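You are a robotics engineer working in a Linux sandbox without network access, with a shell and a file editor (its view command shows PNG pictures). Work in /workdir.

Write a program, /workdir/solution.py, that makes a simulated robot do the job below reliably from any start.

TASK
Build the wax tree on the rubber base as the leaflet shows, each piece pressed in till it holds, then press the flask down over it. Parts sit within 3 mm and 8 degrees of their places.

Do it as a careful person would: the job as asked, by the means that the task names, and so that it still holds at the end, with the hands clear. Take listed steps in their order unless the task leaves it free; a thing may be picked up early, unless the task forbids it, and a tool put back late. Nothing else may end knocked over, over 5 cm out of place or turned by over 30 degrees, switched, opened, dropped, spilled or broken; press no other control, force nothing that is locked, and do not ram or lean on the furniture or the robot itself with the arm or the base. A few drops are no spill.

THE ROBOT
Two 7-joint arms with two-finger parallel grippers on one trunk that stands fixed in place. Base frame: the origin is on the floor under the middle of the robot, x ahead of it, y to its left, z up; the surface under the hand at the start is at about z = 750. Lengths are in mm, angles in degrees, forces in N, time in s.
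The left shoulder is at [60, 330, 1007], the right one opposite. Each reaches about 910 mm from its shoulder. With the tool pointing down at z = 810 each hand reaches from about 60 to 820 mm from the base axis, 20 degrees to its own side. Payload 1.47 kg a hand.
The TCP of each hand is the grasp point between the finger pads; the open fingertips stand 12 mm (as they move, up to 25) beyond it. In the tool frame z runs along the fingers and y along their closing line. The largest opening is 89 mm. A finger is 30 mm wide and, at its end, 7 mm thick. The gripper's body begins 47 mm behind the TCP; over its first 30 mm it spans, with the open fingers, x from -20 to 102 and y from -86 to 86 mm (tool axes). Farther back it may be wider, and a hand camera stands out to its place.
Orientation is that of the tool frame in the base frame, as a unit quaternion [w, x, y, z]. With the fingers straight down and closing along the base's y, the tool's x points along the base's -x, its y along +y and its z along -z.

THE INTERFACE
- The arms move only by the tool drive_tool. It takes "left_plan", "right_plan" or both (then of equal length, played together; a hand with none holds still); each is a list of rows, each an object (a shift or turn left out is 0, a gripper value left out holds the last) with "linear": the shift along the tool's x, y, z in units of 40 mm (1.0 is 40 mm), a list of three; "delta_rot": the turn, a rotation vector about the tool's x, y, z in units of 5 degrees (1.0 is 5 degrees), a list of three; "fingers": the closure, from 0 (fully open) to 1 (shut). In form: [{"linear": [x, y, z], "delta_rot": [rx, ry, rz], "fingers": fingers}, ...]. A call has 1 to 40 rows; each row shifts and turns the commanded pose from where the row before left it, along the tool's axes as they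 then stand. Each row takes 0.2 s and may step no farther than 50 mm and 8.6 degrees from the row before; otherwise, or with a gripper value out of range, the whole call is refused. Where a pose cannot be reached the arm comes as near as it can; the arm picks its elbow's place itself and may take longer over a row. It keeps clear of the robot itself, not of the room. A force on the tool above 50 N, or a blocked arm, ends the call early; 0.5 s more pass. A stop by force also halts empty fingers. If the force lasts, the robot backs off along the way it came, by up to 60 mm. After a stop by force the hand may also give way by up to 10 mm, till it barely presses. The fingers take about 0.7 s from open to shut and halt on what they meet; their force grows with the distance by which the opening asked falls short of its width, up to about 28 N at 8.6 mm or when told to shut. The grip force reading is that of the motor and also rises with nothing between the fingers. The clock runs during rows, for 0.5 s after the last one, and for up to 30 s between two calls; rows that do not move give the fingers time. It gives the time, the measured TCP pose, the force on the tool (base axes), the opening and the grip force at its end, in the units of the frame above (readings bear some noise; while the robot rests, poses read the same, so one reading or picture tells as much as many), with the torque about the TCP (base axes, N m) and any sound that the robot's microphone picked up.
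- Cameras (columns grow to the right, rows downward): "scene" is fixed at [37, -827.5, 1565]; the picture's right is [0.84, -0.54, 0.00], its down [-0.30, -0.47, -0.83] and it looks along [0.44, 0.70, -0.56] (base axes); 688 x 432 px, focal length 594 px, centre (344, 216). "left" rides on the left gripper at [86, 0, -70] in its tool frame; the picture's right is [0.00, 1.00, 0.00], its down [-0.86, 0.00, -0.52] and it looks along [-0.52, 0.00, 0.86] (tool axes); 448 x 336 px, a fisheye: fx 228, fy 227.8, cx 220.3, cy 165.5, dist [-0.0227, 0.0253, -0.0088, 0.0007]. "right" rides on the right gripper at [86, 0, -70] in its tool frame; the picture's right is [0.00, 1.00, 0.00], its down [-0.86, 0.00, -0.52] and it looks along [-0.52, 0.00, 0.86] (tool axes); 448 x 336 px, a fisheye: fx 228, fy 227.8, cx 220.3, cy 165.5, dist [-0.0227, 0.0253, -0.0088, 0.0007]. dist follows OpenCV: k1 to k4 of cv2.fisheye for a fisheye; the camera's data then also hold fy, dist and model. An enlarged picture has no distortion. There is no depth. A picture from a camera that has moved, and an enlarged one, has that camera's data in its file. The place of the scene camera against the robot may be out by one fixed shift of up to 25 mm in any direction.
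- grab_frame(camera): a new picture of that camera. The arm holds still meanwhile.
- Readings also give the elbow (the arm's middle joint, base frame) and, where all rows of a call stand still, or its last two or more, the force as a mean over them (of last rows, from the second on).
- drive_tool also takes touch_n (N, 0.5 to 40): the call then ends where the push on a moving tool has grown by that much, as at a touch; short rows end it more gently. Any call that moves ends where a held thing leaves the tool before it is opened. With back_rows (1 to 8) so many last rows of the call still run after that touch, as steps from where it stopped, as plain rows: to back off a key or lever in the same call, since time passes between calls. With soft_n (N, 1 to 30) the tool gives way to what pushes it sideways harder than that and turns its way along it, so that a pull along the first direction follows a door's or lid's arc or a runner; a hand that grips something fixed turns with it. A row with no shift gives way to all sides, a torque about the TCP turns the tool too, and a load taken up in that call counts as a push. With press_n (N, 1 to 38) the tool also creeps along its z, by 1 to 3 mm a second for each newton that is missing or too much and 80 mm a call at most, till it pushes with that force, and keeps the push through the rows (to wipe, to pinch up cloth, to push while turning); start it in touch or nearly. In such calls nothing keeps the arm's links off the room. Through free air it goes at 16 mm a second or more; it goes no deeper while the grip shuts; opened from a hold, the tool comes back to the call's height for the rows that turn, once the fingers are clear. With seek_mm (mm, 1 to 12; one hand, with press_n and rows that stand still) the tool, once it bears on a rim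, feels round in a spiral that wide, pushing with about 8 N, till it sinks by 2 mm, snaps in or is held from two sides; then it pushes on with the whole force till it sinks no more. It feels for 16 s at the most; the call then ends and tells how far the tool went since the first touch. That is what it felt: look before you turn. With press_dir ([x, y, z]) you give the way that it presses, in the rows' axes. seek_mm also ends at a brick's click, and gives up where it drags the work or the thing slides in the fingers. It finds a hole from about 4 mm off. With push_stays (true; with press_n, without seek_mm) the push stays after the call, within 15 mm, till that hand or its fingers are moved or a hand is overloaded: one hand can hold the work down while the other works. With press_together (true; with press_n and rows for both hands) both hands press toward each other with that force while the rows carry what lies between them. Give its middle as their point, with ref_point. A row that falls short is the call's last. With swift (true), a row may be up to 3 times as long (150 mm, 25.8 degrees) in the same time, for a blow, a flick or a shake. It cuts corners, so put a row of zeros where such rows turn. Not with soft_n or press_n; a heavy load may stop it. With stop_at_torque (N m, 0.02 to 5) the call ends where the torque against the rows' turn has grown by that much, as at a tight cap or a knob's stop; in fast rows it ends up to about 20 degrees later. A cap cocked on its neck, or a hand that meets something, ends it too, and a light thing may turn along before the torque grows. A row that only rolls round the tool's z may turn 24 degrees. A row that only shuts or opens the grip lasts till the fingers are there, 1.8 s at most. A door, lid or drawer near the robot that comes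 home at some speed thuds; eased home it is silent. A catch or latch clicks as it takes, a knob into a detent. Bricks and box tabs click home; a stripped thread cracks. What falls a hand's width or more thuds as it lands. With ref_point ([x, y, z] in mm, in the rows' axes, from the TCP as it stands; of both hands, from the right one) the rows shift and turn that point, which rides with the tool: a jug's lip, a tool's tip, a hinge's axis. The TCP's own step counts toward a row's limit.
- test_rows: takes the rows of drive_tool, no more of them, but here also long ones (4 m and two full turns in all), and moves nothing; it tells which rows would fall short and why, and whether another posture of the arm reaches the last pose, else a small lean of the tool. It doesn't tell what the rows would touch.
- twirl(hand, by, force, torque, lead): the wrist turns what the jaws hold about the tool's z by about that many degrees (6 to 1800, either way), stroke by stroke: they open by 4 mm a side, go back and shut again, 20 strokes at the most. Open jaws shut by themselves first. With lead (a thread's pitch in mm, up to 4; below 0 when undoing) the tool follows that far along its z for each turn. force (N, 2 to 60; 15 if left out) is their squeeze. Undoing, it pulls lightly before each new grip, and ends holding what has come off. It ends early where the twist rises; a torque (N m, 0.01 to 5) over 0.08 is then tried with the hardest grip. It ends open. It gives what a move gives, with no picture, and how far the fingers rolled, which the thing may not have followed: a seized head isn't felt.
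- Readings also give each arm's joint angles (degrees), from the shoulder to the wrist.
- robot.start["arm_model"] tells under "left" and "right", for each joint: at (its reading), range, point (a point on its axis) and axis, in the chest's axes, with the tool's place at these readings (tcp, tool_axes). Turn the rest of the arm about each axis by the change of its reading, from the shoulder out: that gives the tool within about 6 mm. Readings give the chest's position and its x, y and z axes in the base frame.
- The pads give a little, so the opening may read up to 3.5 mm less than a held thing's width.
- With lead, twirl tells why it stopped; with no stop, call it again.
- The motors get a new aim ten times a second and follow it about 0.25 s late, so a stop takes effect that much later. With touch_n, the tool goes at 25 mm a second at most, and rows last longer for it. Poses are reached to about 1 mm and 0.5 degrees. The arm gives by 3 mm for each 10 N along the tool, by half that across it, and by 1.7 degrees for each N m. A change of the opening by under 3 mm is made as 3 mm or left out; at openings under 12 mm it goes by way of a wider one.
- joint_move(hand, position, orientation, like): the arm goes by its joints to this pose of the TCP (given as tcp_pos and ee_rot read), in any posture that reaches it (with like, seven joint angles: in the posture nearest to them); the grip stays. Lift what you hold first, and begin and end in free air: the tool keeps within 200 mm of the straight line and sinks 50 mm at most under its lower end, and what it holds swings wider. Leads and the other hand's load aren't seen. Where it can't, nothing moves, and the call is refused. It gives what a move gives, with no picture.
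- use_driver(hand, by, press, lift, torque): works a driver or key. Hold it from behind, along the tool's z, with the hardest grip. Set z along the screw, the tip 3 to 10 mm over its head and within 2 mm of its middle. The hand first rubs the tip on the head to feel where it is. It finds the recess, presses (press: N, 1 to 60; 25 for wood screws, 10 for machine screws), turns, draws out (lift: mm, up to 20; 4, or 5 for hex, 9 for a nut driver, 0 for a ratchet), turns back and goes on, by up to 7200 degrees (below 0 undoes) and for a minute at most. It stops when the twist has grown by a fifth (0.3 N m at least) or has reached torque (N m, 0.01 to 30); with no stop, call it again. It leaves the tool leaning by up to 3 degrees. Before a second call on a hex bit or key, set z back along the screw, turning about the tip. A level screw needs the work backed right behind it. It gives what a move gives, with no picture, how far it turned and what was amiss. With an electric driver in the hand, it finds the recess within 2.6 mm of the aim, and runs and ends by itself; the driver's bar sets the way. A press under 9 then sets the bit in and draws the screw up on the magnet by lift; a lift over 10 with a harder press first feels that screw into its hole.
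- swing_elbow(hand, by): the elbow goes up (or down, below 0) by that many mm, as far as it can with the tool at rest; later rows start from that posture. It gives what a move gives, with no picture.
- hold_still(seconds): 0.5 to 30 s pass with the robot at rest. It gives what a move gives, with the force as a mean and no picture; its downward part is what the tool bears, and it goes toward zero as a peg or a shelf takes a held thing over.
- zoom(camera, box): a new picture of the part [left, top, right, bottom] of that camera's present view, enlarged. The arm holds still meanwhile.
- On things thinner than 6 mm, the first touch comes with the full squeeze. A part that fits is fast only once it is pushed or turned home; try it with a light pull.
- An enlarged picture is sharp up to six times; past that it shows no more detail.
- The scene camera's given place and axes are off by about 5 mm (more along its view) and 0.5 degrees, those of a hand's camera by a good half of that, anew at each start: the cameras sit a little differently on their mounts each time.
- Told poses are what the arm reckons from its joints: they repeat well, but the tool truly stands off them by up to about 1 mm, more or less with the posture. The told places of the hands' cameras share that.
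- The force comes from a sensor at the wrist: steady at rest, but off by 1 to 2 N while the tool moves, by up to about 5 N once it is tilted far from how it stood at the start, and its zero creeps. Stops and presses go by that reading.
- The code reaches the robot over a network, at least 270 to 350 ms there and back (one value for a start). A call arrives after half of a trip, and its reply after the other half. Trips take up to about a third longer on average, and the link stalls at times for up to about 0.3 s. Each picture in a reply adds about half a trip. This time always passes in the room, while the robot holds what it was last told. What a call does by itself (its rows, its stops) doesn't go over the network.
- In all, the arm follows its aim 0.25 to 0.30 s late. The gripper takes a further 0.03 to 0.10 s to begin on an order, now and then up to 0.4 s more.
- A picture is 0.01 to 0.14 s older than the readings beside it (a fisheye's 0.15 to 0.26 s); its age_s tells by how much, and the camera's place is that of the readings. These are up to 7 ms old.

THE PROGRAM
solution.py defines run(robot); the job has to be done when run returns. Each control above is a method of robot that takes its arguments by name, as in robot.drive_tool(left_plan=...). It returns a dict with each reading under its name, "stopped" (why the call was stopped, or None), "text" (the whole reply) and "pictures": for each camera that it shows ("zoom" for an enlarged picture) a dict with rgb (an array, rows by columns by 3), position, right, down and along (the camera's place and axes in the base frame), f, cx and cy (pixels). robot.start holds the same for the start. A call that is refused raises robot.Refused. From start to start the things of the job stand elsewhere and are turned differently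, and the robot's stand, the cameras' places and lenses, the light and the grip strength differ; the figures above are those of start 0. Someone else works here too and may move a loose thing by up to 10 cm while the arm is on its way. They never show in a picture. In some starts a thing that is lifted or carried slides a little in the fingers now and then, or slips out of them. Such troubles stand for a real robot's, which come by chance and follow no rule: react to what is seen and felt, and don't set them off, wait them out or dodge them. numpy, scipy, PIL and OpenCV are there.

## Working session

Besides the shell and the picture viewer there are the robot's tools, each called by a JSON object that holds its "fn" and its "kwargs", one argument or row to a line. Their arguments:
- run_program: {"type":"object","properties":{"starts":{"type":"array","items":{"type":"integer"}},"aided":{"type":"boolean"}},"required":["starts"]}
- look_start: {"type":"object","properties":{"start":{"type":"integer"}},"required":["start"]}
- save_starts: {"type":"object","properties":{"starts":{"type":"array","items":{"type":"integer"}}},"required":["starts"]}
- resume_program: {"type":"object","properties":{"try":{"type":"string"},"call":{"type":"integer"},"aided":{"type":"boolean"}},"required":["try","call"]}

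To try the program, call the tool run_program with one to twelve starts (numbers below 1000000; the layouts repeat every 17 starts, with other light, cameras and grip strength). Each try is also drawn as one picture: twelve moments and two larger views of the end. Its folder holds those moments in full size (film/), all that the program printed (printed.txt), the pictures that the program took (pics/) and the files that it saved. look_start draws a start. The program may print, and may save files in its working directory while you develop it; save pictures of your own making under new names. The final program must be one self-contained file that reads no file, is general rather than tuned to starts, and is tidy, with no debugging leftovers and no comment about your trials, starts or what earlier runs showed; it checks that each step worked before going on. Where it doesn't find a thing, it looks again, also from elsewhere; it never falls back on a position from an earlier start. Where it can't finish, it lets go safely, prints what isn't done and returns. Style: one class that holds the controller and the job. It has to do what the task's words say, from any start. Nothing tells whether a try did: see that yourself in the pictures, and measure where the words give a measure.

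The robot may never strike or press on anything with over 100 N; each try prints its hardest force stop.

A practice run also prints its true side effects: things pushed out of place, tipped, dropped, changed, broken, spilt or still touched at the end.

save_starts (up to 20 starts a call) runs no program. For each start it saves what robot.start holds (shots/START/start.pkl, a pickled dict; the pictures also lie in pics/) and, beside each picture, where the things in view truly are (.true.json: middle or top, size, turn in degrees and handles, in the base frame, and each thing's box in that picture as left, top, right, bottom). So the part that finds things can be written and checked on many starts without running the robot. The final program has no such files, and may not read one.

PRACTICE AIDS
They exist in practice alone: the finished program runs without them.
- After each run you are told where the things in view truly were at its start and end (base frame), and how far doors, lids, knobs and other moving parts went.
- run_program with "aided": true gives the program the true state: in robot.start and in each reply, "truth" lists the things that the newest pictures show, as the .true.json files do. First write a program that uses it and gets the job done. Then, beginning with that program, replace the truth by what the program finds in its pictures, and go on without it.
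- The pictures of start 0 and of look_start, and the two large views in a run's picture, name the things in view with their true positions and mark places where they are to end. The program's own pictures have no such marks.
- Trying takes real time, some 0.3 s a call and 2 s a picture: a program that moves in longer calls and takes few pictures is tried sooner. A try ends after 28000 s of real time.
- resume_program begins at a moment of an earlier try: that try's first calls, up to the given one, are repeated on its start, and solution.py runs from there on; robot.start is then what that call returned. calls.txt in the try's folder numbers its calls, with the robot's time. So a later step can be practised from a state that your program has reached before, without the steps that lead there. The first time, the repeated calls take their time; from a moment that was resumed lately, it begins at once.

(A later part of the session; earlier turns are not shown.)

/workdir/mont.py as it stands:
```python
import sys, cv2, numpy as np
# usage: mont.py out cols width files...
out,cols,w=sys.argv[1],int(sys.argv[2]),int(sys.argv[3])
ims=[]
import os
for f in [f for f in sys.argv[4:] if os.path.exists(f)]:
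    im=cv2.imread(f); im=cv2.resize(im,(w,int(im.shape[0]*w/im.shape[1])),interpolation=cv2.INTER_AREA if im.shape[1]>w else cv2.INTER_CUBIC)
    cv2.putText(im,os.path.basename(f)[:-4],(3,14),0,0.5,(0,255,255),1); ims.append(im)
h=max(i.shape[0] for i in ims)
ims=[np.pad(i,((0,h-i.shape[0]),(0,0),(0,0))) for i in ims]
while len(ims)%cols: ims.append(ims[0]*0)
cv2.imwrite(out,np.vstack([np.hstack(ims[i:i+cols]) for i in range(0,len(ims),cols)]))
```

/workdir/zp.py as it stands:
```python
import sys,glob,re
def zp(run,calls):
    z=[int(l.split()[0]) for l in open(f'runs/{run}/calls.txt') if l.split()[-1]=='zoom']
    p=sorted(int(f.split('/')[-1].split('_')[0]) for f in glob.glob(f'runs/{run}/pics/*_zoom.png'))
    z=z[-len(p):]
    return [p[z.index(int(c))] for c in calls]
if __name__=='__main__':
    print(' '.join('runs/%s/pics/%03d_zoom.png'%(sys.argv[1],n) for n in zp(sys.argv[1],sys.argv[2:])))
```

{"fn": "run_program", "kwargs": {
  "starts": [99,100,101,102,103,104,105,106,107,108,109,110]
}}

```text
start 99: the program ran to its end; ended at 1868 s after 926 calls; force stops 0; side effects: none; picture: runs/065_start99/film.png
truly, at the start (base frame, mm): rubber sprue base middle [648.0, 147.0, 762.0], turned -90.0 degrees; wax stem middle [734.0, 234.0, 756.0], turned 75.0 degrees; red wax tier middle [631.0, 419.0, 785.0], turned -75.0 degrees; wax band middle [480.0, 53.0, 772.0], turned -91.0 degrees; wax band middle [519.0, 4.0, 772.0], turned -91.0 degrees; wax band middle [560.0, 52.0, 772.0], turned -91.0 degrees; wax band middle [599.0, 3.0, 772.0], turned -91.0 degrees; wax band middle [640.0, 50.0, 772.0], turned -91.0 degrees; yellow wax tier middle [479.0, 178.0, 773.0], turned 131.0 degrees; wax signet middle [407.0, 14.0, 753.0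], turned 65.0 degrees; wax signet middle [399.0, 137.0, 753.0], turned 81.0 degrees; wax signet middle [708.0, -105.0, 753.0], turned 169.0 degrees; wax signet middle [646.0, -76.0, 753.0], turned 57.0 degrees; wax dome middle [683.0, 287.0, 754.0], turned -65.0 degrees; perforated flask middle [503.0, -168.0, 794.0], turned 141.0 degrees; pattern board middle [580.0, 27.0, 757.0], turned -91.0 degrees
truly, at the end (base frame, mm): rubber sprue base middle [651.0, 144.0, 762.0], turned -93.0 degrees; wax stem middle [651.0, 144.0, 778.0], turned 74.0 degrees; red wax tier middle [654.0, 143.0, 816.0], turned -98.0 degrees; wax band middle [678.0, 140.0, 811.0], turned -98.0 degrees; wax band middle [656.0, 117.0, 811.0], turned 81.0 degrees; wax band middle [663.0, 168.0, 811.0], turned -97.0 degrees; wax band middle [632.0, 163.0, 811.0], turned -97.0 degrees; yellow wax tier middle [649.0, 143.0, 857.0], turned 117.0 degrees; wax signet middle [663.0, 168.0, 859.0], turned 82.0 degrees; wax signet middle [678.0, 140.0, 859.0], turned -98.0 degrees; wax signet middle [627.0, 131.0, 859.0], turned 79.0 degrees; wax signet middle [656.0, 117.0, 859.0], turned 81.0 degrees; wax signet middle [632.0, 163.0, 859.0], turned 83.0 degrees; wax dome middle [651.0, 144.0, 890.0], turned 81.0 degrees; perforated flask middle [651.0, 144.0, 833.0], turned -56.0 degrees; tier board middle [524.0, 323.0, 760.0], turned -71.0 degrees
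truly, parts that move: white order box lid flap turns from 90 (shut) to 0 (open) degrees: 0 at the start, 0 to 0 on the way, 0 at the end; white order box left back ear turns from 90 (shut) to 0 (open) degrees: 0 at the start, 0 to 0 on the way, 0 at the end
The tree is built and the flask is pressed down over it.

start 100: the program ran to its end; ended at 2006 s after 972 calls; force stops 0; side effects: none; picture: runs/065_start100/film.png
truly, at the start (base frame, mm): rubber sprue base middle [377.0, 83.0, 762.0], turned -158.0 degrees; wax stem middle [662.0, 105.0, 756.0], turned 82.0 degrees; red wax tier middle [504.0, 150.0, 778.0], turned -93.0 degrees; wax band middle [353.0, -25.0, 772.0], turned -90.0 degrees; wax band middle [393.0, -73.0, 772.0], turned -90.0 degrees; wax band middle [433.0, -25.0, 772.0], turned -90.0 degrees; wax band middle [473.0, -73.0, 772.0], turned -90.0 degrees; wax band middle [513.0, -25.0, 772.0], turned -90.0 degrees; yellow wax tier middle [310.0, 267.0, 773.0], turned -31.0 degrees; wax signet middle [376.0, -188.0, 753.0], turned 30.0 degrees; wax signet middle [514.0, 64.0, 753.0], turned -56.0 degrees; wax signet middle [461.0, -178.0, 753.0], turned 86.0 degrees; wax signet middle [640.0, -19.0, 753.0], turned -141.0 degrees; wax signet middle [603.0, 178.0, 753.0], turned 108.0 degrees; wax dome middle [642.0, 245.0, 754.0], turned 89.0 degrees; perforated flask middle [605.0, -233.0, 794.0], turned 24.0 degrees
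truly, at the end (base frame, mm): 
The tree is built and the flask is pressed down over it.

start 101: the program ran to its end; ended at 2437 s after 1155 calls; force stops 0; side effects: none; picture: runs/065_start101/film.png
truly, at the start (base frame, mm): rubber sprue base middle [602.0, 124.0, 762.0], turned -171.0 degrees; wax stem middle [417.0, 192.0, 756.0], turned 114.0 degrees; red wax tier middle [555.0, 377.0, 784.0], turned 114.0 degrees; wax band middle [485.0, -26.0, 772.0], turned -90.0 degrees; wax band middle [525.0, -74.0, 772.0], turned -90.0 degrees; wax band middle [565.0, -26.0, 772.0], turned -90.0 degrees; wax band middle [605.0, -74.0, 772.0], turned -90.0 degrees; wax band middle [645.0, -26.0, 772.0], turned -90.0 degrees; yellow wax tier middle [594.0, 230.0, 781.0], turned -168.0 degrees; wax signet middle [450.0, -141.0, 753.0], turned 166.0 degrees; wax signet middle [423.0, 101.0, 753.0], turned 4.0 degrees; wax signet middle [420.0, 0.0, 753.0], turned -20.0 degrees; wax signet middle [494.0, 81.0, 753.0], turned -21.0 degrees; wax signet middle [478.0, 204.0, 753.0], turned 92.0 degrees; wax dome middle [573.0, -137.0, 754.0], turned -165.0 degrees; perforated flask middle [694.0, -229.0, 794.0], turned 30.0 degrees
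truly, at the end (base frame, mm): 
The tree is built and the flask is pressed down over it.

start 102: the program ran to its end; ended at 1861 s after 893 calls; force stops 0; side effects: none; picture: runs/065_start102/film.png
truly, at the start (base frame, mm): rubber sprue base middle [449.0, 167.0, 762.0], turned -129.0 degrees; wax stem middle [558.0, 143.0, 756.0], turned -123.0 degrees; red wax tier middle [628.0, 395.0, 792.0], turned -129.0 degrees; wax band middle [435.0, 24.0, 772.0], turned -90.0 degrees; wax band middle [475.0, -24.0, 772.0], turned -90.0 degrees; wax band middle [515.0, 24.0, 772.0], turned -90.0 degrees; wax band middle [555.0, -24.0, 772.0], turned -90.0 degrees; wax band middle [595.0, 24.0, 772.0], turned -90.0 degrees; yellow wax tier middle [668.0, 202.0, 773.0], turned -43.0 degrees; wax signet middle [691.0, 111.0, 753.0], turned -30.0 degrees; wax signet middle [378.0, 341.0, 753.0], turned 105.0 degrees; wax signet middle [695.0, 44.0, 753.0], turned 95.0 degrees; wax signet middle [397.0, -51.0, 753.0], turned -148.0 degrees; wax signet middle [577.0, 215.0, 753.0], turned 152.0 degrees; wax dome middle [511.0, -55.0, 754.0], turned -112.0 degrees; perforated flask middle [614.0, -151.0, 794.0], turned 53.0 degrees
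truly, at the end (base frame, mm): 
The tree is built and the flask is pressed down over it.

start 103: the program ran to its end; ended at 1411 s after 585 calls; force stops 0; side effects: none; picture: runs/065_start103/film.png
truly, at the start (base frame, mm): rubber sprue base middle [613.0, 169.0, 762.0], turned -175.0 degrees; wax stem middle [457.0, 144.0, 756.0], turned 16.0 degrees; red wax tier middle [544.0, 441.0, 785.0], turned -12.0 degrees; wax band middle [485.0, 24.0, 772.0], turned -90.0 degrees; wax band middle [525.0, -24.0, 772.0], turned -90.0 degrees; wax band middle [565.0, 24.0, 772.0], turned -90.0 degrees; wax band middle [605.0, -24.0, 772.0], turned -90.0 degrees; wax band middle [645.0, 24.0, 772.0], turned -90.0 degrees; yellow wax tier middle [691.0, 422.0, 773.0], turned -85.0 degrees; wax signet middle [542.0, -68.0, 753.0], turned 125.0 degrees; wax signet middle [420.0, 0.0, 753.0], turned 148.0 degrees; wax signet middle [622.0, 81.0, 753.0], turned -172.0 degrees; wax signet middle [501.0, -143.0, 753.0], turned -3.0 degrees; wax signet middle [595.0, -178.0, 753.0], turned 14.0 degrees; wax dome middle [510.0, 147.0, 754.0], turned -5.0 degrees; perforated flask middle [674.0, -183.0, 794.0], turned -179.0 degrees
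truly, at the end (base frame, mm): rubber sprue base middle [613.0, 169.0, 762.0], turned -175.0 degrees; wax stem middle [613.0, 169.0, 778.0], turned -66.0 degrees; red wax tier middle [582.0, 521.0, 778.0], turned -13.0 degrees; wax band middle [485.0, 24.0, 772.0], turned -90.0 degrees; wax band middle [525.0, -24.0, 772.0], turned -90.0 degrees; wax band middle [565.0, 24.0, 772.0], turned -90.0 degrees; wax band middle [605.0, -24.0, 772.0], turned -90.0 degrees; wax band middle [645.0, 24.0, 772.0], turned -90.0 degrees; yellow wax tier middle [691.0, 422.0, 773.0], turned -85.0 degrees; wax signet middle [542.0, -68.0, 753.0], turned 125.0 degrees; wax signet middle [420.0, 0.0, 753.0], turned 148.0 degrees; wax signet middle [622.0, 81.0, 753.0], turned -172.0 degrees; wax signet middle [501.0, -143.0, 753.0], turned -3.0 degrees; wax signet middle [595.0, -178.0, 753.0], turned 14.0 degrees; wax dome middle [509.0, 147.0, 754.0], turned -5.0 degrees; perforated flask middle [674.0, -183.0, 794.0], turned -179.0 degrees
A step broke off: SystemError('snags')
A step broke off: SystemError('snags')
A step broke off: SystemError('snags')
A step broke off: SystemError('snags')
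Not done; still to be put in: red tier, band, band, band, band, band, yellow tier, signet, signet, signet, signet, signet, dome, flask

start 104: the program ran to its end; ended at 1781 s after 851 calls; force stops 0; side effects: none; picture: runs/065_start104/film.png
truly, at the start (base frame, mm): rubber sprue base middle [749.0, 255.0, 762.0], turned 171.0 degrees; wax stem middle [608.0, 224.0, 756.0], turned -63.0 degrees; red wax tier middle [565.0, 505.0, 778.0], turned -116.0 degrees; wax band middle [535.0, 124.0, 772.0], turned -90.0 degrees; wax band middle [575.0, 76.0, 772.0], turned -90.0 degrees; wax band middle [615.0, 124.0, 772.0], turned -90.0 degrees; wax band middle [655.0, 76.0, 772.0], turned -90.0 degrees; wax band middle [695.0, 124.0, 772.0], turned -90.0 degrees; yellow wax tier middle [621.0, 399.0, 787.0], turned 151.0 degrees; wax signet middle [613.0, -10.0, 753.0], turned -133.0 degrees; wax signet middle [538.0, 268.0, 753.0], turned 53.0 degrees; wax signet middle [486.0, 72.0, 753.0], turned 125.0 degrees; wax signet middle [493.0, -12.0, 753.0], turned -159.0 degrees; wax signet middle [563.0, 200.0, 753.0], turned 164.0 degrees; wax dome middle [552.0, -29.0, 754.0], turned 12.0 degrees; perforated flask middle [819.0, -90.0, 794.0], turned -133.0 degrees
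truly, at the end (base frame, mm): rubber sprue base middle [753.0, 252.0, 762.0], turned 174.0 degrees; wax stem middle [753.0, 252.0, 778.0], turned 121.0 degrees; red wax tier middle [755.0, 251.0, 816.0], turned -130.0 degrees; wax band middle [776.0, 267.0, 811.0], turned -58.0 degrees; wax band middle [747.0, 278.0, 811.0], turned -55.0 degrees; wax band middle [774.0, 235.0, 811.0], turned -59.0 degrees; wax band middle [726.0, 254.0, 811.0], turned 123.0 degrees; yellow wax tier middle [755.0, 251.0, 857.0], turned -129.0 degrees; wax signet middle [726.0, 254.0, 859.0], turned 123.0 degrees; wax signet middle [744.0, 227.0, 859.0], turned 122.0 degrees; wax signet middle [776.0, 267.0, 859.0], turned -57.0 degrees; wax signet middle [747.0, 278.0, 859.0], turned 124.0 degrees; wax signet middle [774.0, 235.0, 859.0], turned 123.0 degrees; wax dome middle [753.0, 252.0, 890.0], turned 123.0 degrees; perforated flask middle [753.0, 252.0, 833.0], turned -115.0 degrees; tier board middle [635.0, 410.0, 760.0], turned -90.0 degrees
The tree is built and the flask is pressed down over it.

start 105: the program ran to its end; ended at 2188 s after 1025 calls; force stops 0; side effects: none; picture: runs/065_start105/film.png
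truly, at the start (base frame, mm): rubber sprue base middle [655.0, 166.0, 762.0], turned -7.0 degrees; wax stem middle [627.0, 263.0, 756.0], turned -87.0 degrees; red wax tier middle [456.0, 454.0, 778.0], turned -132.0 degrees; wax band middle [435.0, 74.0, 772.0], turned -90.0 degrees; wax band middle [475.0, 26.0, 772.0], turned -90.0 degrees; wax band middle [515.0, 74.0, 772.0], turned -90.0 degrees; wax band middle [555.0, 26.0, 772.0], turned -90.0 degrees; wax band middle [595.0, 74.0, 772.0], turned -90.0 degrees; yellow wax tier middle [475.0, 275.0, 773.0], turned -91.0 degrees; wax signet middle [380.0, -58.0, 753.0], turned 74.0 degrees; wax signet middle [699.0, -199.0, 753.0], turned 83.0 degrees; wax signet middle [384.0, 187.0, 753.0], turned -139.0 degrees; wax signet middle [515.0, -27.0, 753.0], turned 111.0 degrees; wax signet middle [672.0, 0.0, 753.0], turned -35.0 degrees; wax dome middle [694.0, 316.0, 754.0], turned 32.0 degrees; perforated flask middle [633.0, -89.0, 794.0], turned 146.0 degrees
truly, at the end (base frame, mm): rubber sprue base middle [663.0, 163.0, 762.0], turned -6.0 degrees; wax stem middle [663.0, 163.0, 778.0], turned 82.0 degrees; red wax tier middle [664.0, 160.0, 816.0], turned -159.0 degrees; wax band middle [670.0, 189.0, 811.0], turned -83.0 degrees; wax band middle [673.0, 137.0, 811.0], turned 91.0 degrees; wax band middle [690.0, 164.0, 811.0], turned 93.0 degrees; wax band middle [641.0, 177.0, 811.0], turned 96.0 degrees; wax band middle [643.0, 146.0, 811.0], turned 90.0 degrees; yellow wax tier middle [666.0, 163.0, 857.0], turned -87.0 degrees; wax signet middle [673.0, 138.0, 859.0], turned 92.0 degrees; wax signet middle [641.0, 177.0, 859.0], turned 94.0 degrees; wax signet middle [670.0, 189.0, 859.0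], turned 97.0 degrees; wax signet middle [690.0, 164.0, 859.0], turned 93.0 degrees; wax signet middle [643.0, 146.0, 859.0], turned -87.0 degrees; wax dome middle [663.0, 163.0, 890.0], turned 94.0 degrees; perforated flask middle [663.0, 163.0, 833.0], turned -59.0 degrees
The tree is built and the flask is pressed down over it.

start 106: the program ran to its end; ended at 2335 s after 1083 calls; force stops 0; side effects: none; picture: runs/065_start106/film.png
truly, at the start (base frame, mm): rubber sprue base middle [628.0, 33.0, 762.0], turned -95.0 degrees; wax stem middle [429.0, 141.0, 756.0], turned -71.0 degrees; red wax tier middle [415.0, 214.0, 778.0], turned 101.0 degrees; wax band middle [488.0, -70.0, 772.0], turned -95.0 degrees; wax band middle [523.0, -122.0, 772.0], turned -95.0 degrees; wax band middle [568.0, -77.0, 772.0], turned -95.0 degrees; wax band middle [603.0, -129.0, 772.0], turned -95.0 degrees; wax band middle [647.0, -85.0, 772.0], turned -95.0 degrees; yellow wax tier middle [659.0, 360.0, 778.0], turned 12.0 degrees; wax signet middle [432.0, 62.0, 753.0], turned -54.0 degrees; wax signet middle [517.0, 113.0, 753.0], turned 95.0 degrees; wax signet middle [537.0, 11.0, 753.0], turned -30.0 degrees; wax signet middle [461.0, -268.0, 753.0], turned -35.0 degrees; wax signet middle [736.0, 98.0, 753.0], turned 84.0 degrees; wax dome middle [473.0, -196.0, 754.0], turned 137.0 degrees; perforated flask middle [650.0, -258.0, 794.0], turned -138.0 degrees
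truly, at the end (base frame, mm): rubber sprue base middle [634.0, 31.0, 762.0], turned -95.0 degrees; wax stem middle [634.0, 31.0, 778.0], turned -111.0 degrees; red wax tier middle [632.0, 32.0, 816.0], turned 52.0 degrees; wax band middle [661.0, 29.0, 811.0], turned 88.0 degrees; wax band middle [641.0, 5.0, 811.0], turned 87.0 degrees; wax band middle [643.0, 56.0, 811.0], turned -88.0 degrees; wax band middle [613.0, 47.0, 811.0], turned -91.0 degrees; wax band middle [611.0, 16.0, 811.0], turned 85.0 degrees; yellow wax tier middle [632.0, 29.0, 857.0], turned 124.0 degrees; wax signet middle [643.0, 56.0, 859.0], turned 90.0 degrees; wax signet middle [661.0, 29.0, 859.0], turned 88.0 degrees; wax signet middle [641.0, 5.0, 859.0], turned 86.0 degrees; wax signet middle [611.0, 16.0, 859.0], turned 86.0 degrees; wax signet middle [613.0, 47.0, 859.0], turned 88.0 degrees; wax dome middle [634.0, 31.0, 890.0], turned 89.0 degrees; perforated flask middle [634.0, 31.0, 833.0], turned -82.0 degrees
The tree is built and the flask is pressed down over it.

start 107: the program ran to its end; ended at 1849 s after 885 calls; force stops 0; side effects: none; picture: runs/065_start107/film.png
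truly, at the start (base frame, mm): rubber sprue base middle [688.0, 179.0, 762.0], turned -13.0 degrees; wax stem middle [570.0, 157.0, 756.0], turned -30.0 degrees; red wax tier middle [750.0, 386.0, 784.0], turned 158.0 degrees; wax band middle [485.0, 24.0, 772.0], turned -90.0 degrees; wax band middle [525.0, -24.0, 772.0], turned -90.0 degrees; wax band middle [565.0, 24.0, 772.0], turned -90.0 degrees; wax band middle [605.0, -24.0, 772.0], turned -90.0 degrees; wax band middle [645.0, 24.0, 772.0], turned -90.0 degrees; yellow wax tier middle [477.0, 169.0, 773.0], turned 70.0 degrees; wax signet middle [691.0, -189.0, 753.0], turned 60.0 degrees; wax signet middle [445.0, -105.0, 753.0], turned 2.0 degrees; wax signet middle [563.0, 228.0, 753.0], turned 152.0 degrees; wax signet middle [715.0, 67.0, 753.0], turned -72.0 degrees; wax signet middle [563.0, 100.0, 753.0], turned 72.0 degrees; wax dome middle [480.0, 82.0, 754.0], turned 12.0 degrees; perforated flask middle [560.0, -142.0, 794.0], turned -167.0 degrees
truly, at the end (base frame, mm): rubber sprue base middle [692.0, 178.0, 762.0], turned -13.0 degrees; wax stem middle [692.0, 178.0, 778.0], turned -89.0 degrees; red wax tier middle [691.0, 176.0, 816.0], turned 135.0 degrees; wax band middle [719.0, 182.0, 811.0], turned 99.0 degrees; wax band middle [705.0, 153.0, 811.0], turned -83.0 degrees; wax band middle [697.0, 204.0, 811.0], turned -81.0 degrees; wax band middle [668.0, 190.0, 811.0], turned 99.0 degrees; wax band middle [673.0, 159.0, 811.0], turned 95.0 degrees; yellow wax tier middle [690.0, 179.0, 857.0], turned 62.0 degrees; wax signet middle [673.0, 159.0, 859.0], turned 98.0 degrees; wax signet middle [704.0, 153.0, 859.0], turned 98.0 degrees; wax signet middle [697.0, 204.0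, 859.0], turned 100.0 degrees; wax signet middle [668.0, 190.0, 859.0], turned 99.0 degrees; wax signet middle [719.0, 182.0, 859.0], turned 98.0 degrees; wax dome middle [692.0, 178.0, 890.0], turned 99.0 degrees; perforated flask middle [692.0, 178.0, 833.0], turned -64.0 degrees
The tree is built and the flask is pressed down over it.

start 108: the program ran to its end; ended at 1973 s after 955 calls; force stops 0; side effects: none; picture: runs/065_start108/film.png
truly, at the start (base frame, mm): rubber sprue base middle [587.0, 128.0, 762.0], turned -172.0 degrees; wax stem middle [546.0, -152.0, 756.0], turned -39.0 degrees; red wax tier middle [613.0, 344.0, 792.0], turned 167.0 degrees; wax band middle [535.0, -26.0, 772.0], turned -90.0 degrees; wax band middle [575.0, -74.0, 772.0], turned -90.0 degrees; wax band middle [615.0, -26.0, 772.0], turned -90.0 degrees; wax band middle [655.0, -74.0, 772.0], turned -90.0 degrees; wax band middle [695.0, -26.0, 772.0], turned -90.0 degrees; yellow wax tier middle [485.0, 265.0, 773.0], turned -92.0 degrees; wax signet middle [558.0, -297.0, 753.0], turned 48.0 degrees; wax signet middle [483.0, 157.0, 753.0], turned 177.0 degrees; wax signet middle [756.0, 111.0, 753.0], turned 62.0 degrees; wax signet middle [705.0, 46.0, 753.0], turned 33.0 degrees; wax signet middle [583.0, 35.0, 753.0], turned 118.0 degrees; wax dome middle [702.0, 125.0, 754.0], turned -1.0 degrees; perforated flask middle [714.0, -164.0, 794.0], turned -98.0 degrees
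truly, at the end (base frame, mm): rubber sprue base middle [591.0, 127.0, 762.0], turned -174.0 degrees; wax stem middle [591.0, 127.0, 778.0], turned 73.0 degrees; red wax tier middle [592.0, 124.0, 816.0], turned -164.0 degrees; wax band middle [618.0, 125.0, 811.0], turned 89.0 degrees; wax band middle [599.0, 101.0, 811.0], turned 86.0 degrees; wax band middle [601.0, 152.0, 811.0], turned -91.0 degrees; wax band middle [569.0, 112.0, 811.0], turned 87.0 degrees; wax band middle [570.0, 143.0, 811.0], turned -91.0 degrees; yellow wax tier middle [594.0, 126.0, 857.0], turned -93.0 degrees; wax signet middle [570.0, 143.0, 859.0], turned 89.0 degrees; wax signet middle [618.0, 125.0, 859.0], turned -92.0 degrees; wax signet middle [569.0, 112.0, 859.0], turned -94.0 degrees; wax signet middle [599.0, 101.0, 859.0], turned 86.0 degrees; wax signet middle [601.0, 152.0, 859.0], turned 89.0 degrees; wax dome middle [591.0, 127.0, 890.0], turned 86.0 degrees; perforated flask middle [591.0, 127.0, 833.0], turned -101.0 degrees
The tree is built and the flask is pressed down over it.

start 109: the program ran to its end; ended at 2037 s after 1008 calls; force stops 0; side effects: none; picture: runs/065_start109/film.png
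truly, at the start (base frame, mm): rubber sprue base middle [598.0, 198.0, 762.0], turned -80.0 degrees; wax stem middle [384.0, 485.0, 756.0], turned -33.0 degrees; red wax tier middle [632.0, 434.0, 792.0], turned 84.0 degrees; wax band middle [400.0, 66.0, 772.0], turned -93.0 degrees; wax band middle [438.0, 16.0, 772.0], turned -93.0 degrees; wax band middle [480.0, 62.0, 772.0], turned -93.0 degrees; wax band middle [518.0, 12.0, 772.0], turned -93.0 degrees; wax band middle [560.0, 58.0, 772.0], turned -93.0 degrees; yellow wax tier middle [413.0, 203.0, 773.0], turned -119.0 degrees; wax signet middle [633.0, -41.0, 753.0], turned 70.0 degrees; wax signet middle [510.0, -71.0, 753.0], turned 6.0 degrees; wax signet middle [552.0, -68.0, 753.0], turned -131.0 degrees; wax signet middle [332.0, 15.0, 753.0], turned 174.0 degrees; wax signet middle [518.0, 301.0, 753.0], turned -110.0 degrees; wax dome middle [588.0, -132.0, 754.0], turned 99.0 degrees; perforated flask middle [393.0, -102.0, 794.0], turned -69.0 degrees
truly, at the end (base frame, mm): 
The tree is built and the flask is pressed down over it.

start 110: the program ran to its end; ended at 2000 s after 930 calls; force stops 0; side effects: none; picture: runs/065_start110/film.png
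truly, at the start (base frame, mm): rubber sprue base middle [671.0, 95.0, 762.0], turned 27.0 degrees; wax stem middle [434.0, 183.0, 756.0], turned 104.0 degrees; red wax tier middle [515.0, 348.0, 785.0], turned -79.0 degrees; wax band middle [485.0, -26.0, 772.0], turned -90.0 degrees; wax band middle [525.0, -74.0, 772.0], turned -90.0 degrees; wax band middle [565.0, -26.0, 772.0], turned -90.0 degrees; wax band middle [605.0, -74.0, 772.0], turned -90.0 degrees; wax band middle [645.0, -26.0, 772.0], turned -90.0 degrees; yellow wax tier middle [620.0, 289.0, 787.0], turned 9.0 degrees; wax signet middle [782.0, -214.0, 753.0], turned -142.0 degrees; wax signet middle [465.0, 60.0, 753.0], turned -43.0 degrees; wax signet middle [769.0, -105.0, 753.0], turned -101.0 degrees; wax signet middle [567.0, 161.0, 753.0], turned 167.0 degrees; wax signet middle [647.0, -303.0, 753.0], turned 13.0 degrees; wax dome middle [479.0, 121.0, 754.0], turned 154.0 degrees; perforated flask middle [534.0, -254.0, 794.0], turned -97.0 degrees
truly, at the end (base frame, mm): rubber sprue base middle [676.0, 93.0, 762.0], turned 29.0 degrees; wax stem middle [676.0, 93.0, 778.0], turned 101.0 degrees; red wax tier middle [679.0, 93.0, 816.0], turned -89.0 degrees; wax band middle [703.0, 93.0, 811.0], turned -89.0 degrees; wax band middle [685.0, 67.0, 811.0], turned 90.0 degrees; wax band middle [684.0, 119.0, 811.0], turned 93.0 degrees; wax band middle [654.0, 77.0, 811.0], turned 87.0 degrees; yellow wax tier middle [677.0, 95.0, 857.0], turned -17.0 degrees; wax signet middle [654.0, 77.0, 859.0], turned 90.0 degrees; wax signet middle [703.0, 93.0, 859.0], turned 90.0 degrees; wax signet middle [685.0, 67.0, 859.0], turned 90.0 degrees; wax signet middle [684.0, 119.0, 859.0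], turned 91.0 degrees; wax signet middle [654.0, 109.0, 859.0], turned 91.0 degrees; wax dome middle [676.0, 93.0, 890.0], turned 89.0 degrees; perforated flask middle [676.0, 93.0, 833.0], turned -58.0 degrees; tier board middle [612.0, 265.0, 760.0], turned -98.0 degrees
The tree is built and the flask is pressed down over it.
```

```bash
cd /workdir; for s in 99 100 101 102 103 104 105 106 107 108 109 110; do echo "$s: snaps $(grep -c 'heard: snap' runs/065_start$s/log.txt) bad $(grep -c '!!' runs/065_start$s/log.txt) thud $(grep -c thud runs/065_start$s/log.txt) err $(grep -c ERROR runs/065_start$s/log.txt)"; done; awk -F'[][ ]' '$2>=75' runs/065_start103/log.txt | grep -v '===\| fit ' | cut -c1-150 | head -60
```

```text
99: snaps 15 bad 5 thud 0 err 0
100: snaps 15 bad 4 thud 0 err 0
101: snaps 15 bad 23 thud 0 err 0
102: snaps 15 bad 6 thud 0 err 0
103: snaps 1 bad 2 thud 0 err 0
104: snaps 15 bad 4 thud 0 err 0
105: snaps 15 bad 13 thud 2 err 0
106: snaps 15 bad 7 thud 1 err 0
107: snaps 15 bad 4 thud 0 err 0
108: snaps 15 bad 8 thud 0 err 0
109: snaps 15 bad 6 thud 0 err 0
110: snaps 15 bad 2 thud 0 err 0
[80 176]   watch None watching eye [-277.7  -73.9  120.1] (6s)
[93 192]   lower False r [615.7 146.7 798. ] o12.9 F[-0.5  0.2  0.1] tip[-0.1  0.4 14.2] (2s)
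[95 192]   sits True r [615.7 146.7 797.9] o12.9 F[-0.5  0.2  0.1] tip[-0.2  0.3 14.3] (0s)
[95 192]  insert True r [615.7 146.7 797.9] o12.9 F[-0.5  0.2  0.1] (30s)
[98 197] move True r [621.1 121.4 813.1] o16.8 F[-0.7  0.1  0.2] (45s)
[98 197]  still_seated True  (0s)
[98 197] locate  stem [610.7 169.6 777.8] tilt 0 s0.00 m0.87 (0s)
[98 197] route  stem home 1 grasps left z[-0. -0. -1.] take[ 16  30   0 102   0  46 -60] put[ 16  31   0 102   0  46 -60] (7s)
[113 233]  pick True l [612.2 168.4 804.9] o12.9 F[-0.1 -0.1  0.2] (14s)
[114 234]  twist True l [612.2 168.4 804.9] o12.9 F[-0.2  0.   0.2] (1s)
[115 237]   heard: snap 15.0 [('heard', 'snap')]
[115 237]  press None l [613.3 168.  803.5] o12.9 F[-7.   2.3 16.1] tip[ 0.9 -0.5  7.5] (1s)
[118 241] move True l [612.  168.1 824.3] o16.8 F[-0.3 -0.1 -0.1] (18s)
[123 250] locate  red tier [542.9 438.4 783.5] tilt 15 s0.83 m0.98 (9s)
[123 250] route  red tier home 2 grasps left z[ 0. -0. -1.] take[ -14   14    0  132   27   24 -129] put[ 16  28   0 100   0  50 -81] (4s)
[129 266]  pick !! False l [528.3 447.  845.1] o22.4 F[-0.2  0.1 -0.1] (6s)
[129 266] move !! False l [528.3 447.  845.1] o22.4 F[-0.2  0.1 -0.1] (6s)
[129 266] recover None l [528.3 447.  845.1] o22.4 F[-0.2  0.1 -0.1] (0s)
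[134 278] locate  red tier [581.3 516.7 778.2] tilt 0 s0.83 m0.99 (9s)
[134 278] route None red tier (1s)
[163 327] survey None missing 0 wall 586 front 733 (103s)
[168 366] locate  red tier [582.4 516.2 778.2] tilt 0 s0.79 m1.00 (13s)
[168 366] route None red tier (1s)
[172 376] locate  red tier [581.6 516.4 778.1] tilt 0 s0.77 m1.00 (11s)
[172 376] route None red tier (3s)
[203 430] survey None missing 0 wall 586 front 733 (162s)
[209 471] locate  red tier [582.2 516.4 778.2] tilt 0 s0.78 m1.00 (16s)
[209 471] route None red tier (2s)
[213 480] locate  red tier [581.8 516.6 778.3] tilt 1 s0.79 m1.00 (10s)
[213 480] route None red tier (1s)
[244 532] survey None missing 0 wall 586 front 736 (194s)
[248 569] locate  red tier [581.6 516.6 778.1] tilt 0 s0.79 m1.00 (15s)
[248 569] route None red tier (3s)
[253 580] locate  red tier [581.9 516.3 778.2] tilt 0 s0.77 m1.00 (15s)
[253 580] route None red tier (3s)
[284 635] survey None missing 0 wall 586 front 736 (234s)
[288 672] locate  red tier [581.9 516.6 778.3] tilt 1 s0.79 m1.00 (18s)
[288 672] route None red tier (4s)
[292 681] locate  red tier [581.7 516.4 778.3] tilt 0 s0.82 m1.00 (16s)
[292 681] route None red tier (5s)
[323 736] survey None missing 0 wall 586 front 736 (228s)
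[328 774] locate  red tier [581.3 516.6 778.2] tilt 0 s0.85 m0.99 (19s)
[328 774] route None red tier (3s)
[332 783] locate  red tier [581.9 516.7 778.3] tilt 1 s0.79 m0.99 (14s)
[332 783] route None red tier (3s)
[366 843] survey None missing 0 wall 586 front 736 (246s)
[371 882] locate  red tier [582.  516.1 778.2] tilt 0 s0.76 m1.00 (18s)
[371 882] route None red tier (5s)
[375 891] locate  red tier [582.  516.3 778.2] tilt 0 s0.77 m1.00 (15s)
[375 891] route None red tier (4s)
[406 946] survey None missing 0 wall 586 front 736 (277s)
[411 986] locate  red tier [581.8 516.4 778.2] tilt 0 s0.77 m1.00 (16s)
[411 986] route None red tier (2s)
[415 994] locate  red tier [581.8 515.9 778.2] tilt 0 s0.85 m0.99 (10s)
[415 994] route None red tier (3s)
[451 1056] survey None missing 0 wall 586 front 736 (108s)
[455 1093] locate  red tier [581.4 516.9 778.3] tilt 1 s0.79 m0.98 (11s)
[455 1093] route None red tier (1s)
[460 1103] locate  red tier [582.1 516.1 778.2] tilt 0 s0.78 m0.99 (6s)
[460 1103] route None red tier (1s)
```

```bash
cd /workdir && sed -n 95,182p src/d_arm.py; cat t_rand.py; ls runs/065_start103/state_* | head -20 | tr '\n' ' '; python3 mont.py v/m.jpg 2 640 $(python3 zp.py 065_start103 134) runs/065_start103/film/$(ls runs/065_start103/film | tail -1)
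```

```text
    """The rows of a plan that leads along straight lines from the first pose through the others, so many mm at a time."""
    rows = []
    for pose, target in zip(poses, poses[1:]):
        change = difference(pose, target)
        count = int(max(np.linalg.norm(change[:3]) / step, np.linalg.norm(change[3:]) / 7)) + 1
        for done in range(count):
            along, about = (change / count).reshape(2, 3) @ nudged(pose, change * done / count)[:3, :3]
            rows.append({'linear': (along / 40).tolist(), 'delta_rot': (about / 5).tolist()})
    return rows


def read_arm(start, side):
    model = start['arm_model'][side]
    chest = frame(np.array(start['chest axes']).T, start['chest position'])
    axes = np.array(model['axis']) @ chest[:3, :3].T
    limits = np.array(model['range']) + [20, -20]
    limits[1], limits[3], limits[5, 0] = (-100, 100), (28, 172), 3
    return Record(zero=np.array(model['at']), limits=limits, points=apply(chest, model['point']),
                  axes=axes / np.linalg.norm(axes, axis=1)[:, None],
                  tool=chest @ frame(Rotation.from_matrix(np.array(model['tool_axes']).T).as_matrix(), model['tcp']))


def arm_chain(arm, joints):
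    """For rows of joint angles: a point on each joint's axis, the axes, and the tool's pose."""
    count = len(joints)
    rotation, origin = np.tile(np.eye(3), (count, 1, 1)), np.zeros((count, 3))
    points, axes = np.zeros((2, count, 7, 3))
    for k, angle in enumerate(np.radians(joints - arm.zero).T):
        points[:, k], axes[:, k] = rotation @ arm.points[k] + origin, rotation @ arm.axes[k]
        cross = np.cross(np.eye(3), arm.axes[k])
        rotation = rotation @ (np.eye(3) + np.sin(angle)[:, None, None] * cross
                               + (1 - np.cos(angle))[:, None, None] * (cross @ cross))
        origin = points[:, k] - rotation @ arm.points[k]
    tools = np.tile(np.eye(4), (count, 1, 1))
    tools[:, :3, :3], tools[:, :3, 3] = rotation @ arm.tool[:3, :3], rotation @ arm.tool[:3, 3] + origin
    return points, axes, tools


def arm_balls(arm, joints):
    """For rows of joint angles the middles of balls that enclose the arm and its hand, and their radii."""
    points, _, tools = arm_chain(arm, joints)
    links = [np.linspace(points[:, start], points[:, end], 5, axis=1) for start, end in ((1, 3), (3, 4))]
    hand = HAND_BALLS[:, :3] @ tools[:, :3, :3].transpose(0, 2, 1) + tools[:, None, :3, 3]
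    return np.concatenate([*links, hand], axis=1), np.r_[[75] * 10, HAND_BALLS[:, 3]]


def solve_arm(arm, tools, seeds, rounds=30):
    """Joint angles near the seeds for each tool pose, and whether they reach it.  The last joint may overrun."""
    joints = np.array(seeds, float)
    freedom = np.array([1, 1, 0.3, 1, 1, 1])
    for _ in range(rounds):
        points, axes, now = arm_chain(arm, joints)
        miss = np.c_[tools[:, :3, 3] - now[:, :3, 3], 250 * (tools[:, :3, 2] - now[:, :3, 2])]
        slope = np.concatenate([np.cross(axes, now[:, None, :3, 3] - points),
                                250 * np.cross(axes, now[:, None, :3, 2])], axis=2)[:, :6] * freedom[:, None]
        step = np.linalg.solve(slope @ slope.transpose(0, 2, 1) + 100 * np.eye(6), slope @ miss[..., None])[..., 0]
        step = np.degrees(step) * freedom
        joints[:, :6] += step * np.minimum(1, 20 / (np.abs(step).max(axis=1, keepdims=True) + 1e-9))
        joints[:, :6] = np.clip(joints[:, :6], *arm.limits[:6].T)
    _, axes, now = arm_chain(arm, joints)
    have, want = now[:, :3, 0], tools[:, :3, 0]
    joints[:, 6] += np.degrees(np.arctan2(np.sum(np.cross(have, want) * axes[:, 6], axis=1), np.sum(have * want, axis=1)))
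    return joints, np.linalg.norm(miss, axis=1) < 2


def ease(arm, joints, wall):
    """How comfortable postures are: about the degrees left to the nearest limit, less near the table, the wall or a shoulder."""
    points = arm_chain(arm, joints)[0]
    margin = np.minimum(joints - arm.limits[:, 0], arm.limits[:, 1] - joints).min(axis=1)
    elbow, wrist = points[:, 3], points[:, 5]
    own, other = (np.linalg.norm(wrist[:, :2] - arm.points[0, :2] * [1, side], axis=1) for side in (1, -1))
    room = np.min([elbow[:, 2] - 1050, wrist[:, 2] - TABLE - 95, wall - ELBOW_ROOM - elbow[:, 1], wall - 95 - wrist[:, 1],
                   own - 150, other - 280], axis=0)
    return np.minimum(np.minimum(margin, room / 2), 25) - 0.02 * (np.abs(joints[:, 2]) + np.abs(joints[:, 4]))


def postures(arm, tools, wall):
    """The most comfortable elbow-up posture for each tool pose, and its ease (far below zero if out of reach)."""
    toward = tools[:, :3, 3] - 200 * tools[:, :3, 2] - arm.points[0]
    bearing = np.sign(arm.axes[0, 2]) * np.degrees(np.arctan2(toward[:, 1], toward[:, 0]))
    starts = np.array([(-0.6 * swivel, 10, swivel, 110, roll, 40, 0) for swivel in (-45, 0, 45) for roll in (-70, 0, 70)])
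    seeds = starts + bearing[:, None, None] * np.eye(7)[0]
    joints, reached = solve_arm(arm, np.repeat(tools, len(starts), axis=0), seeds.reshape(-1, 7))
    joints[:, 6] = wrapped(joints[:, 6])
    comfort = np.where(reached, ease(arm, joints, wall), -1000).reshape(len(tools), -1)
    return joints.reshape(len(tools), -1, 7)[np.arange(len(tools)), comfort.argmax(axis=1)], comfort.max(axis=1)


from bench import *
from multiprocessing import Pool
import sys
def one(n):
    b=builder(n); t0=time.time(); hd=b.best_heading(); b.tree.pose=b.tree.pose@turn(Z,hd); out=['S%d'%n]
    rng=np.random.default_rng(n)
    for number,kind in enumerate(BUILD_ORDER[1:-1],1):
        t=[t for t in b.things if t.kind==kind][0]
        for rep in range({1:3,8:1,12:2}.get(number,0)):
            while True:
                spot=np.array([rng.uniform(b.near_edge(),min(740,b.front)),rng.uniform(-260,-60) if rep<2 else rng.uniform(-60,min(450,b.wall-120)),TABLE])
                if b.gaps(spot,b.obstacles(without=t))>(30 if number!=8 else 50): break
            t.pose=laid(kind,spot,rng.uniform(0,360),90) if number!=8 else shift(spot)@turn(Z,rng.uniform(0,360)); t.seat=None; b.snags=[]
            s='%s%s:'%(kind[:2],np.int32(spot[:2]))
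            for k in range(8):
                p=b.route(t)
                if p is None: s+='x'; b.snags.append(middle(t)); continue
                if p.aim=='drag': s+='D'+p.hand.name[0].upper(); t.pose=shift(p.way)@t.pose; continue
                s+=p.aim[0]+p.hand.name[0].upper()
                if p.aim!='table': break
                t.pose=p.goal
            else: s+='LOOP'
            out.append(s)
        b.things=[u for u in b.things if u is not t]
        b.tree.parts.append((SHAPES[kind],b.seat(len(b.tree.parts))))
    return ' '.join(out)+' %.0fs'%(time.time()-t0)
if __name__=='__main__':
    with Pool(2) as P:
        for r in P.imap(one,[int(a) for a in sys.argv[1:]] or range(17)): print(r,flush=True)
runs/065_start103/state_118.pkl runs/065_start103/state_129.pkl runs/065_start103/state_163.pkl runs/065_start103/state_168.pkl runs/065_start103/state_203.pkl runs/065_start103/state_209.pkl runs/065_start103/state_244.pkl runs/065_start103/state_248.pkl runs/065_start103/state_284.pkl runs/065_start103/state_288.pkl runs/065_start103/state_323.pkl runs/065_start103/state_328.pkl runs/065_start103/state_366.pkl runs/065_start103/state_371.pkl runs/065_start103/state_406.pkl runs/065_start103/state_411.pkl runs/065_start103/state_451.pkl runs/065_start103/state_455.pkl runs/065_start103/state_48.pkl runs/065_start103/state_496.pkl 
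```

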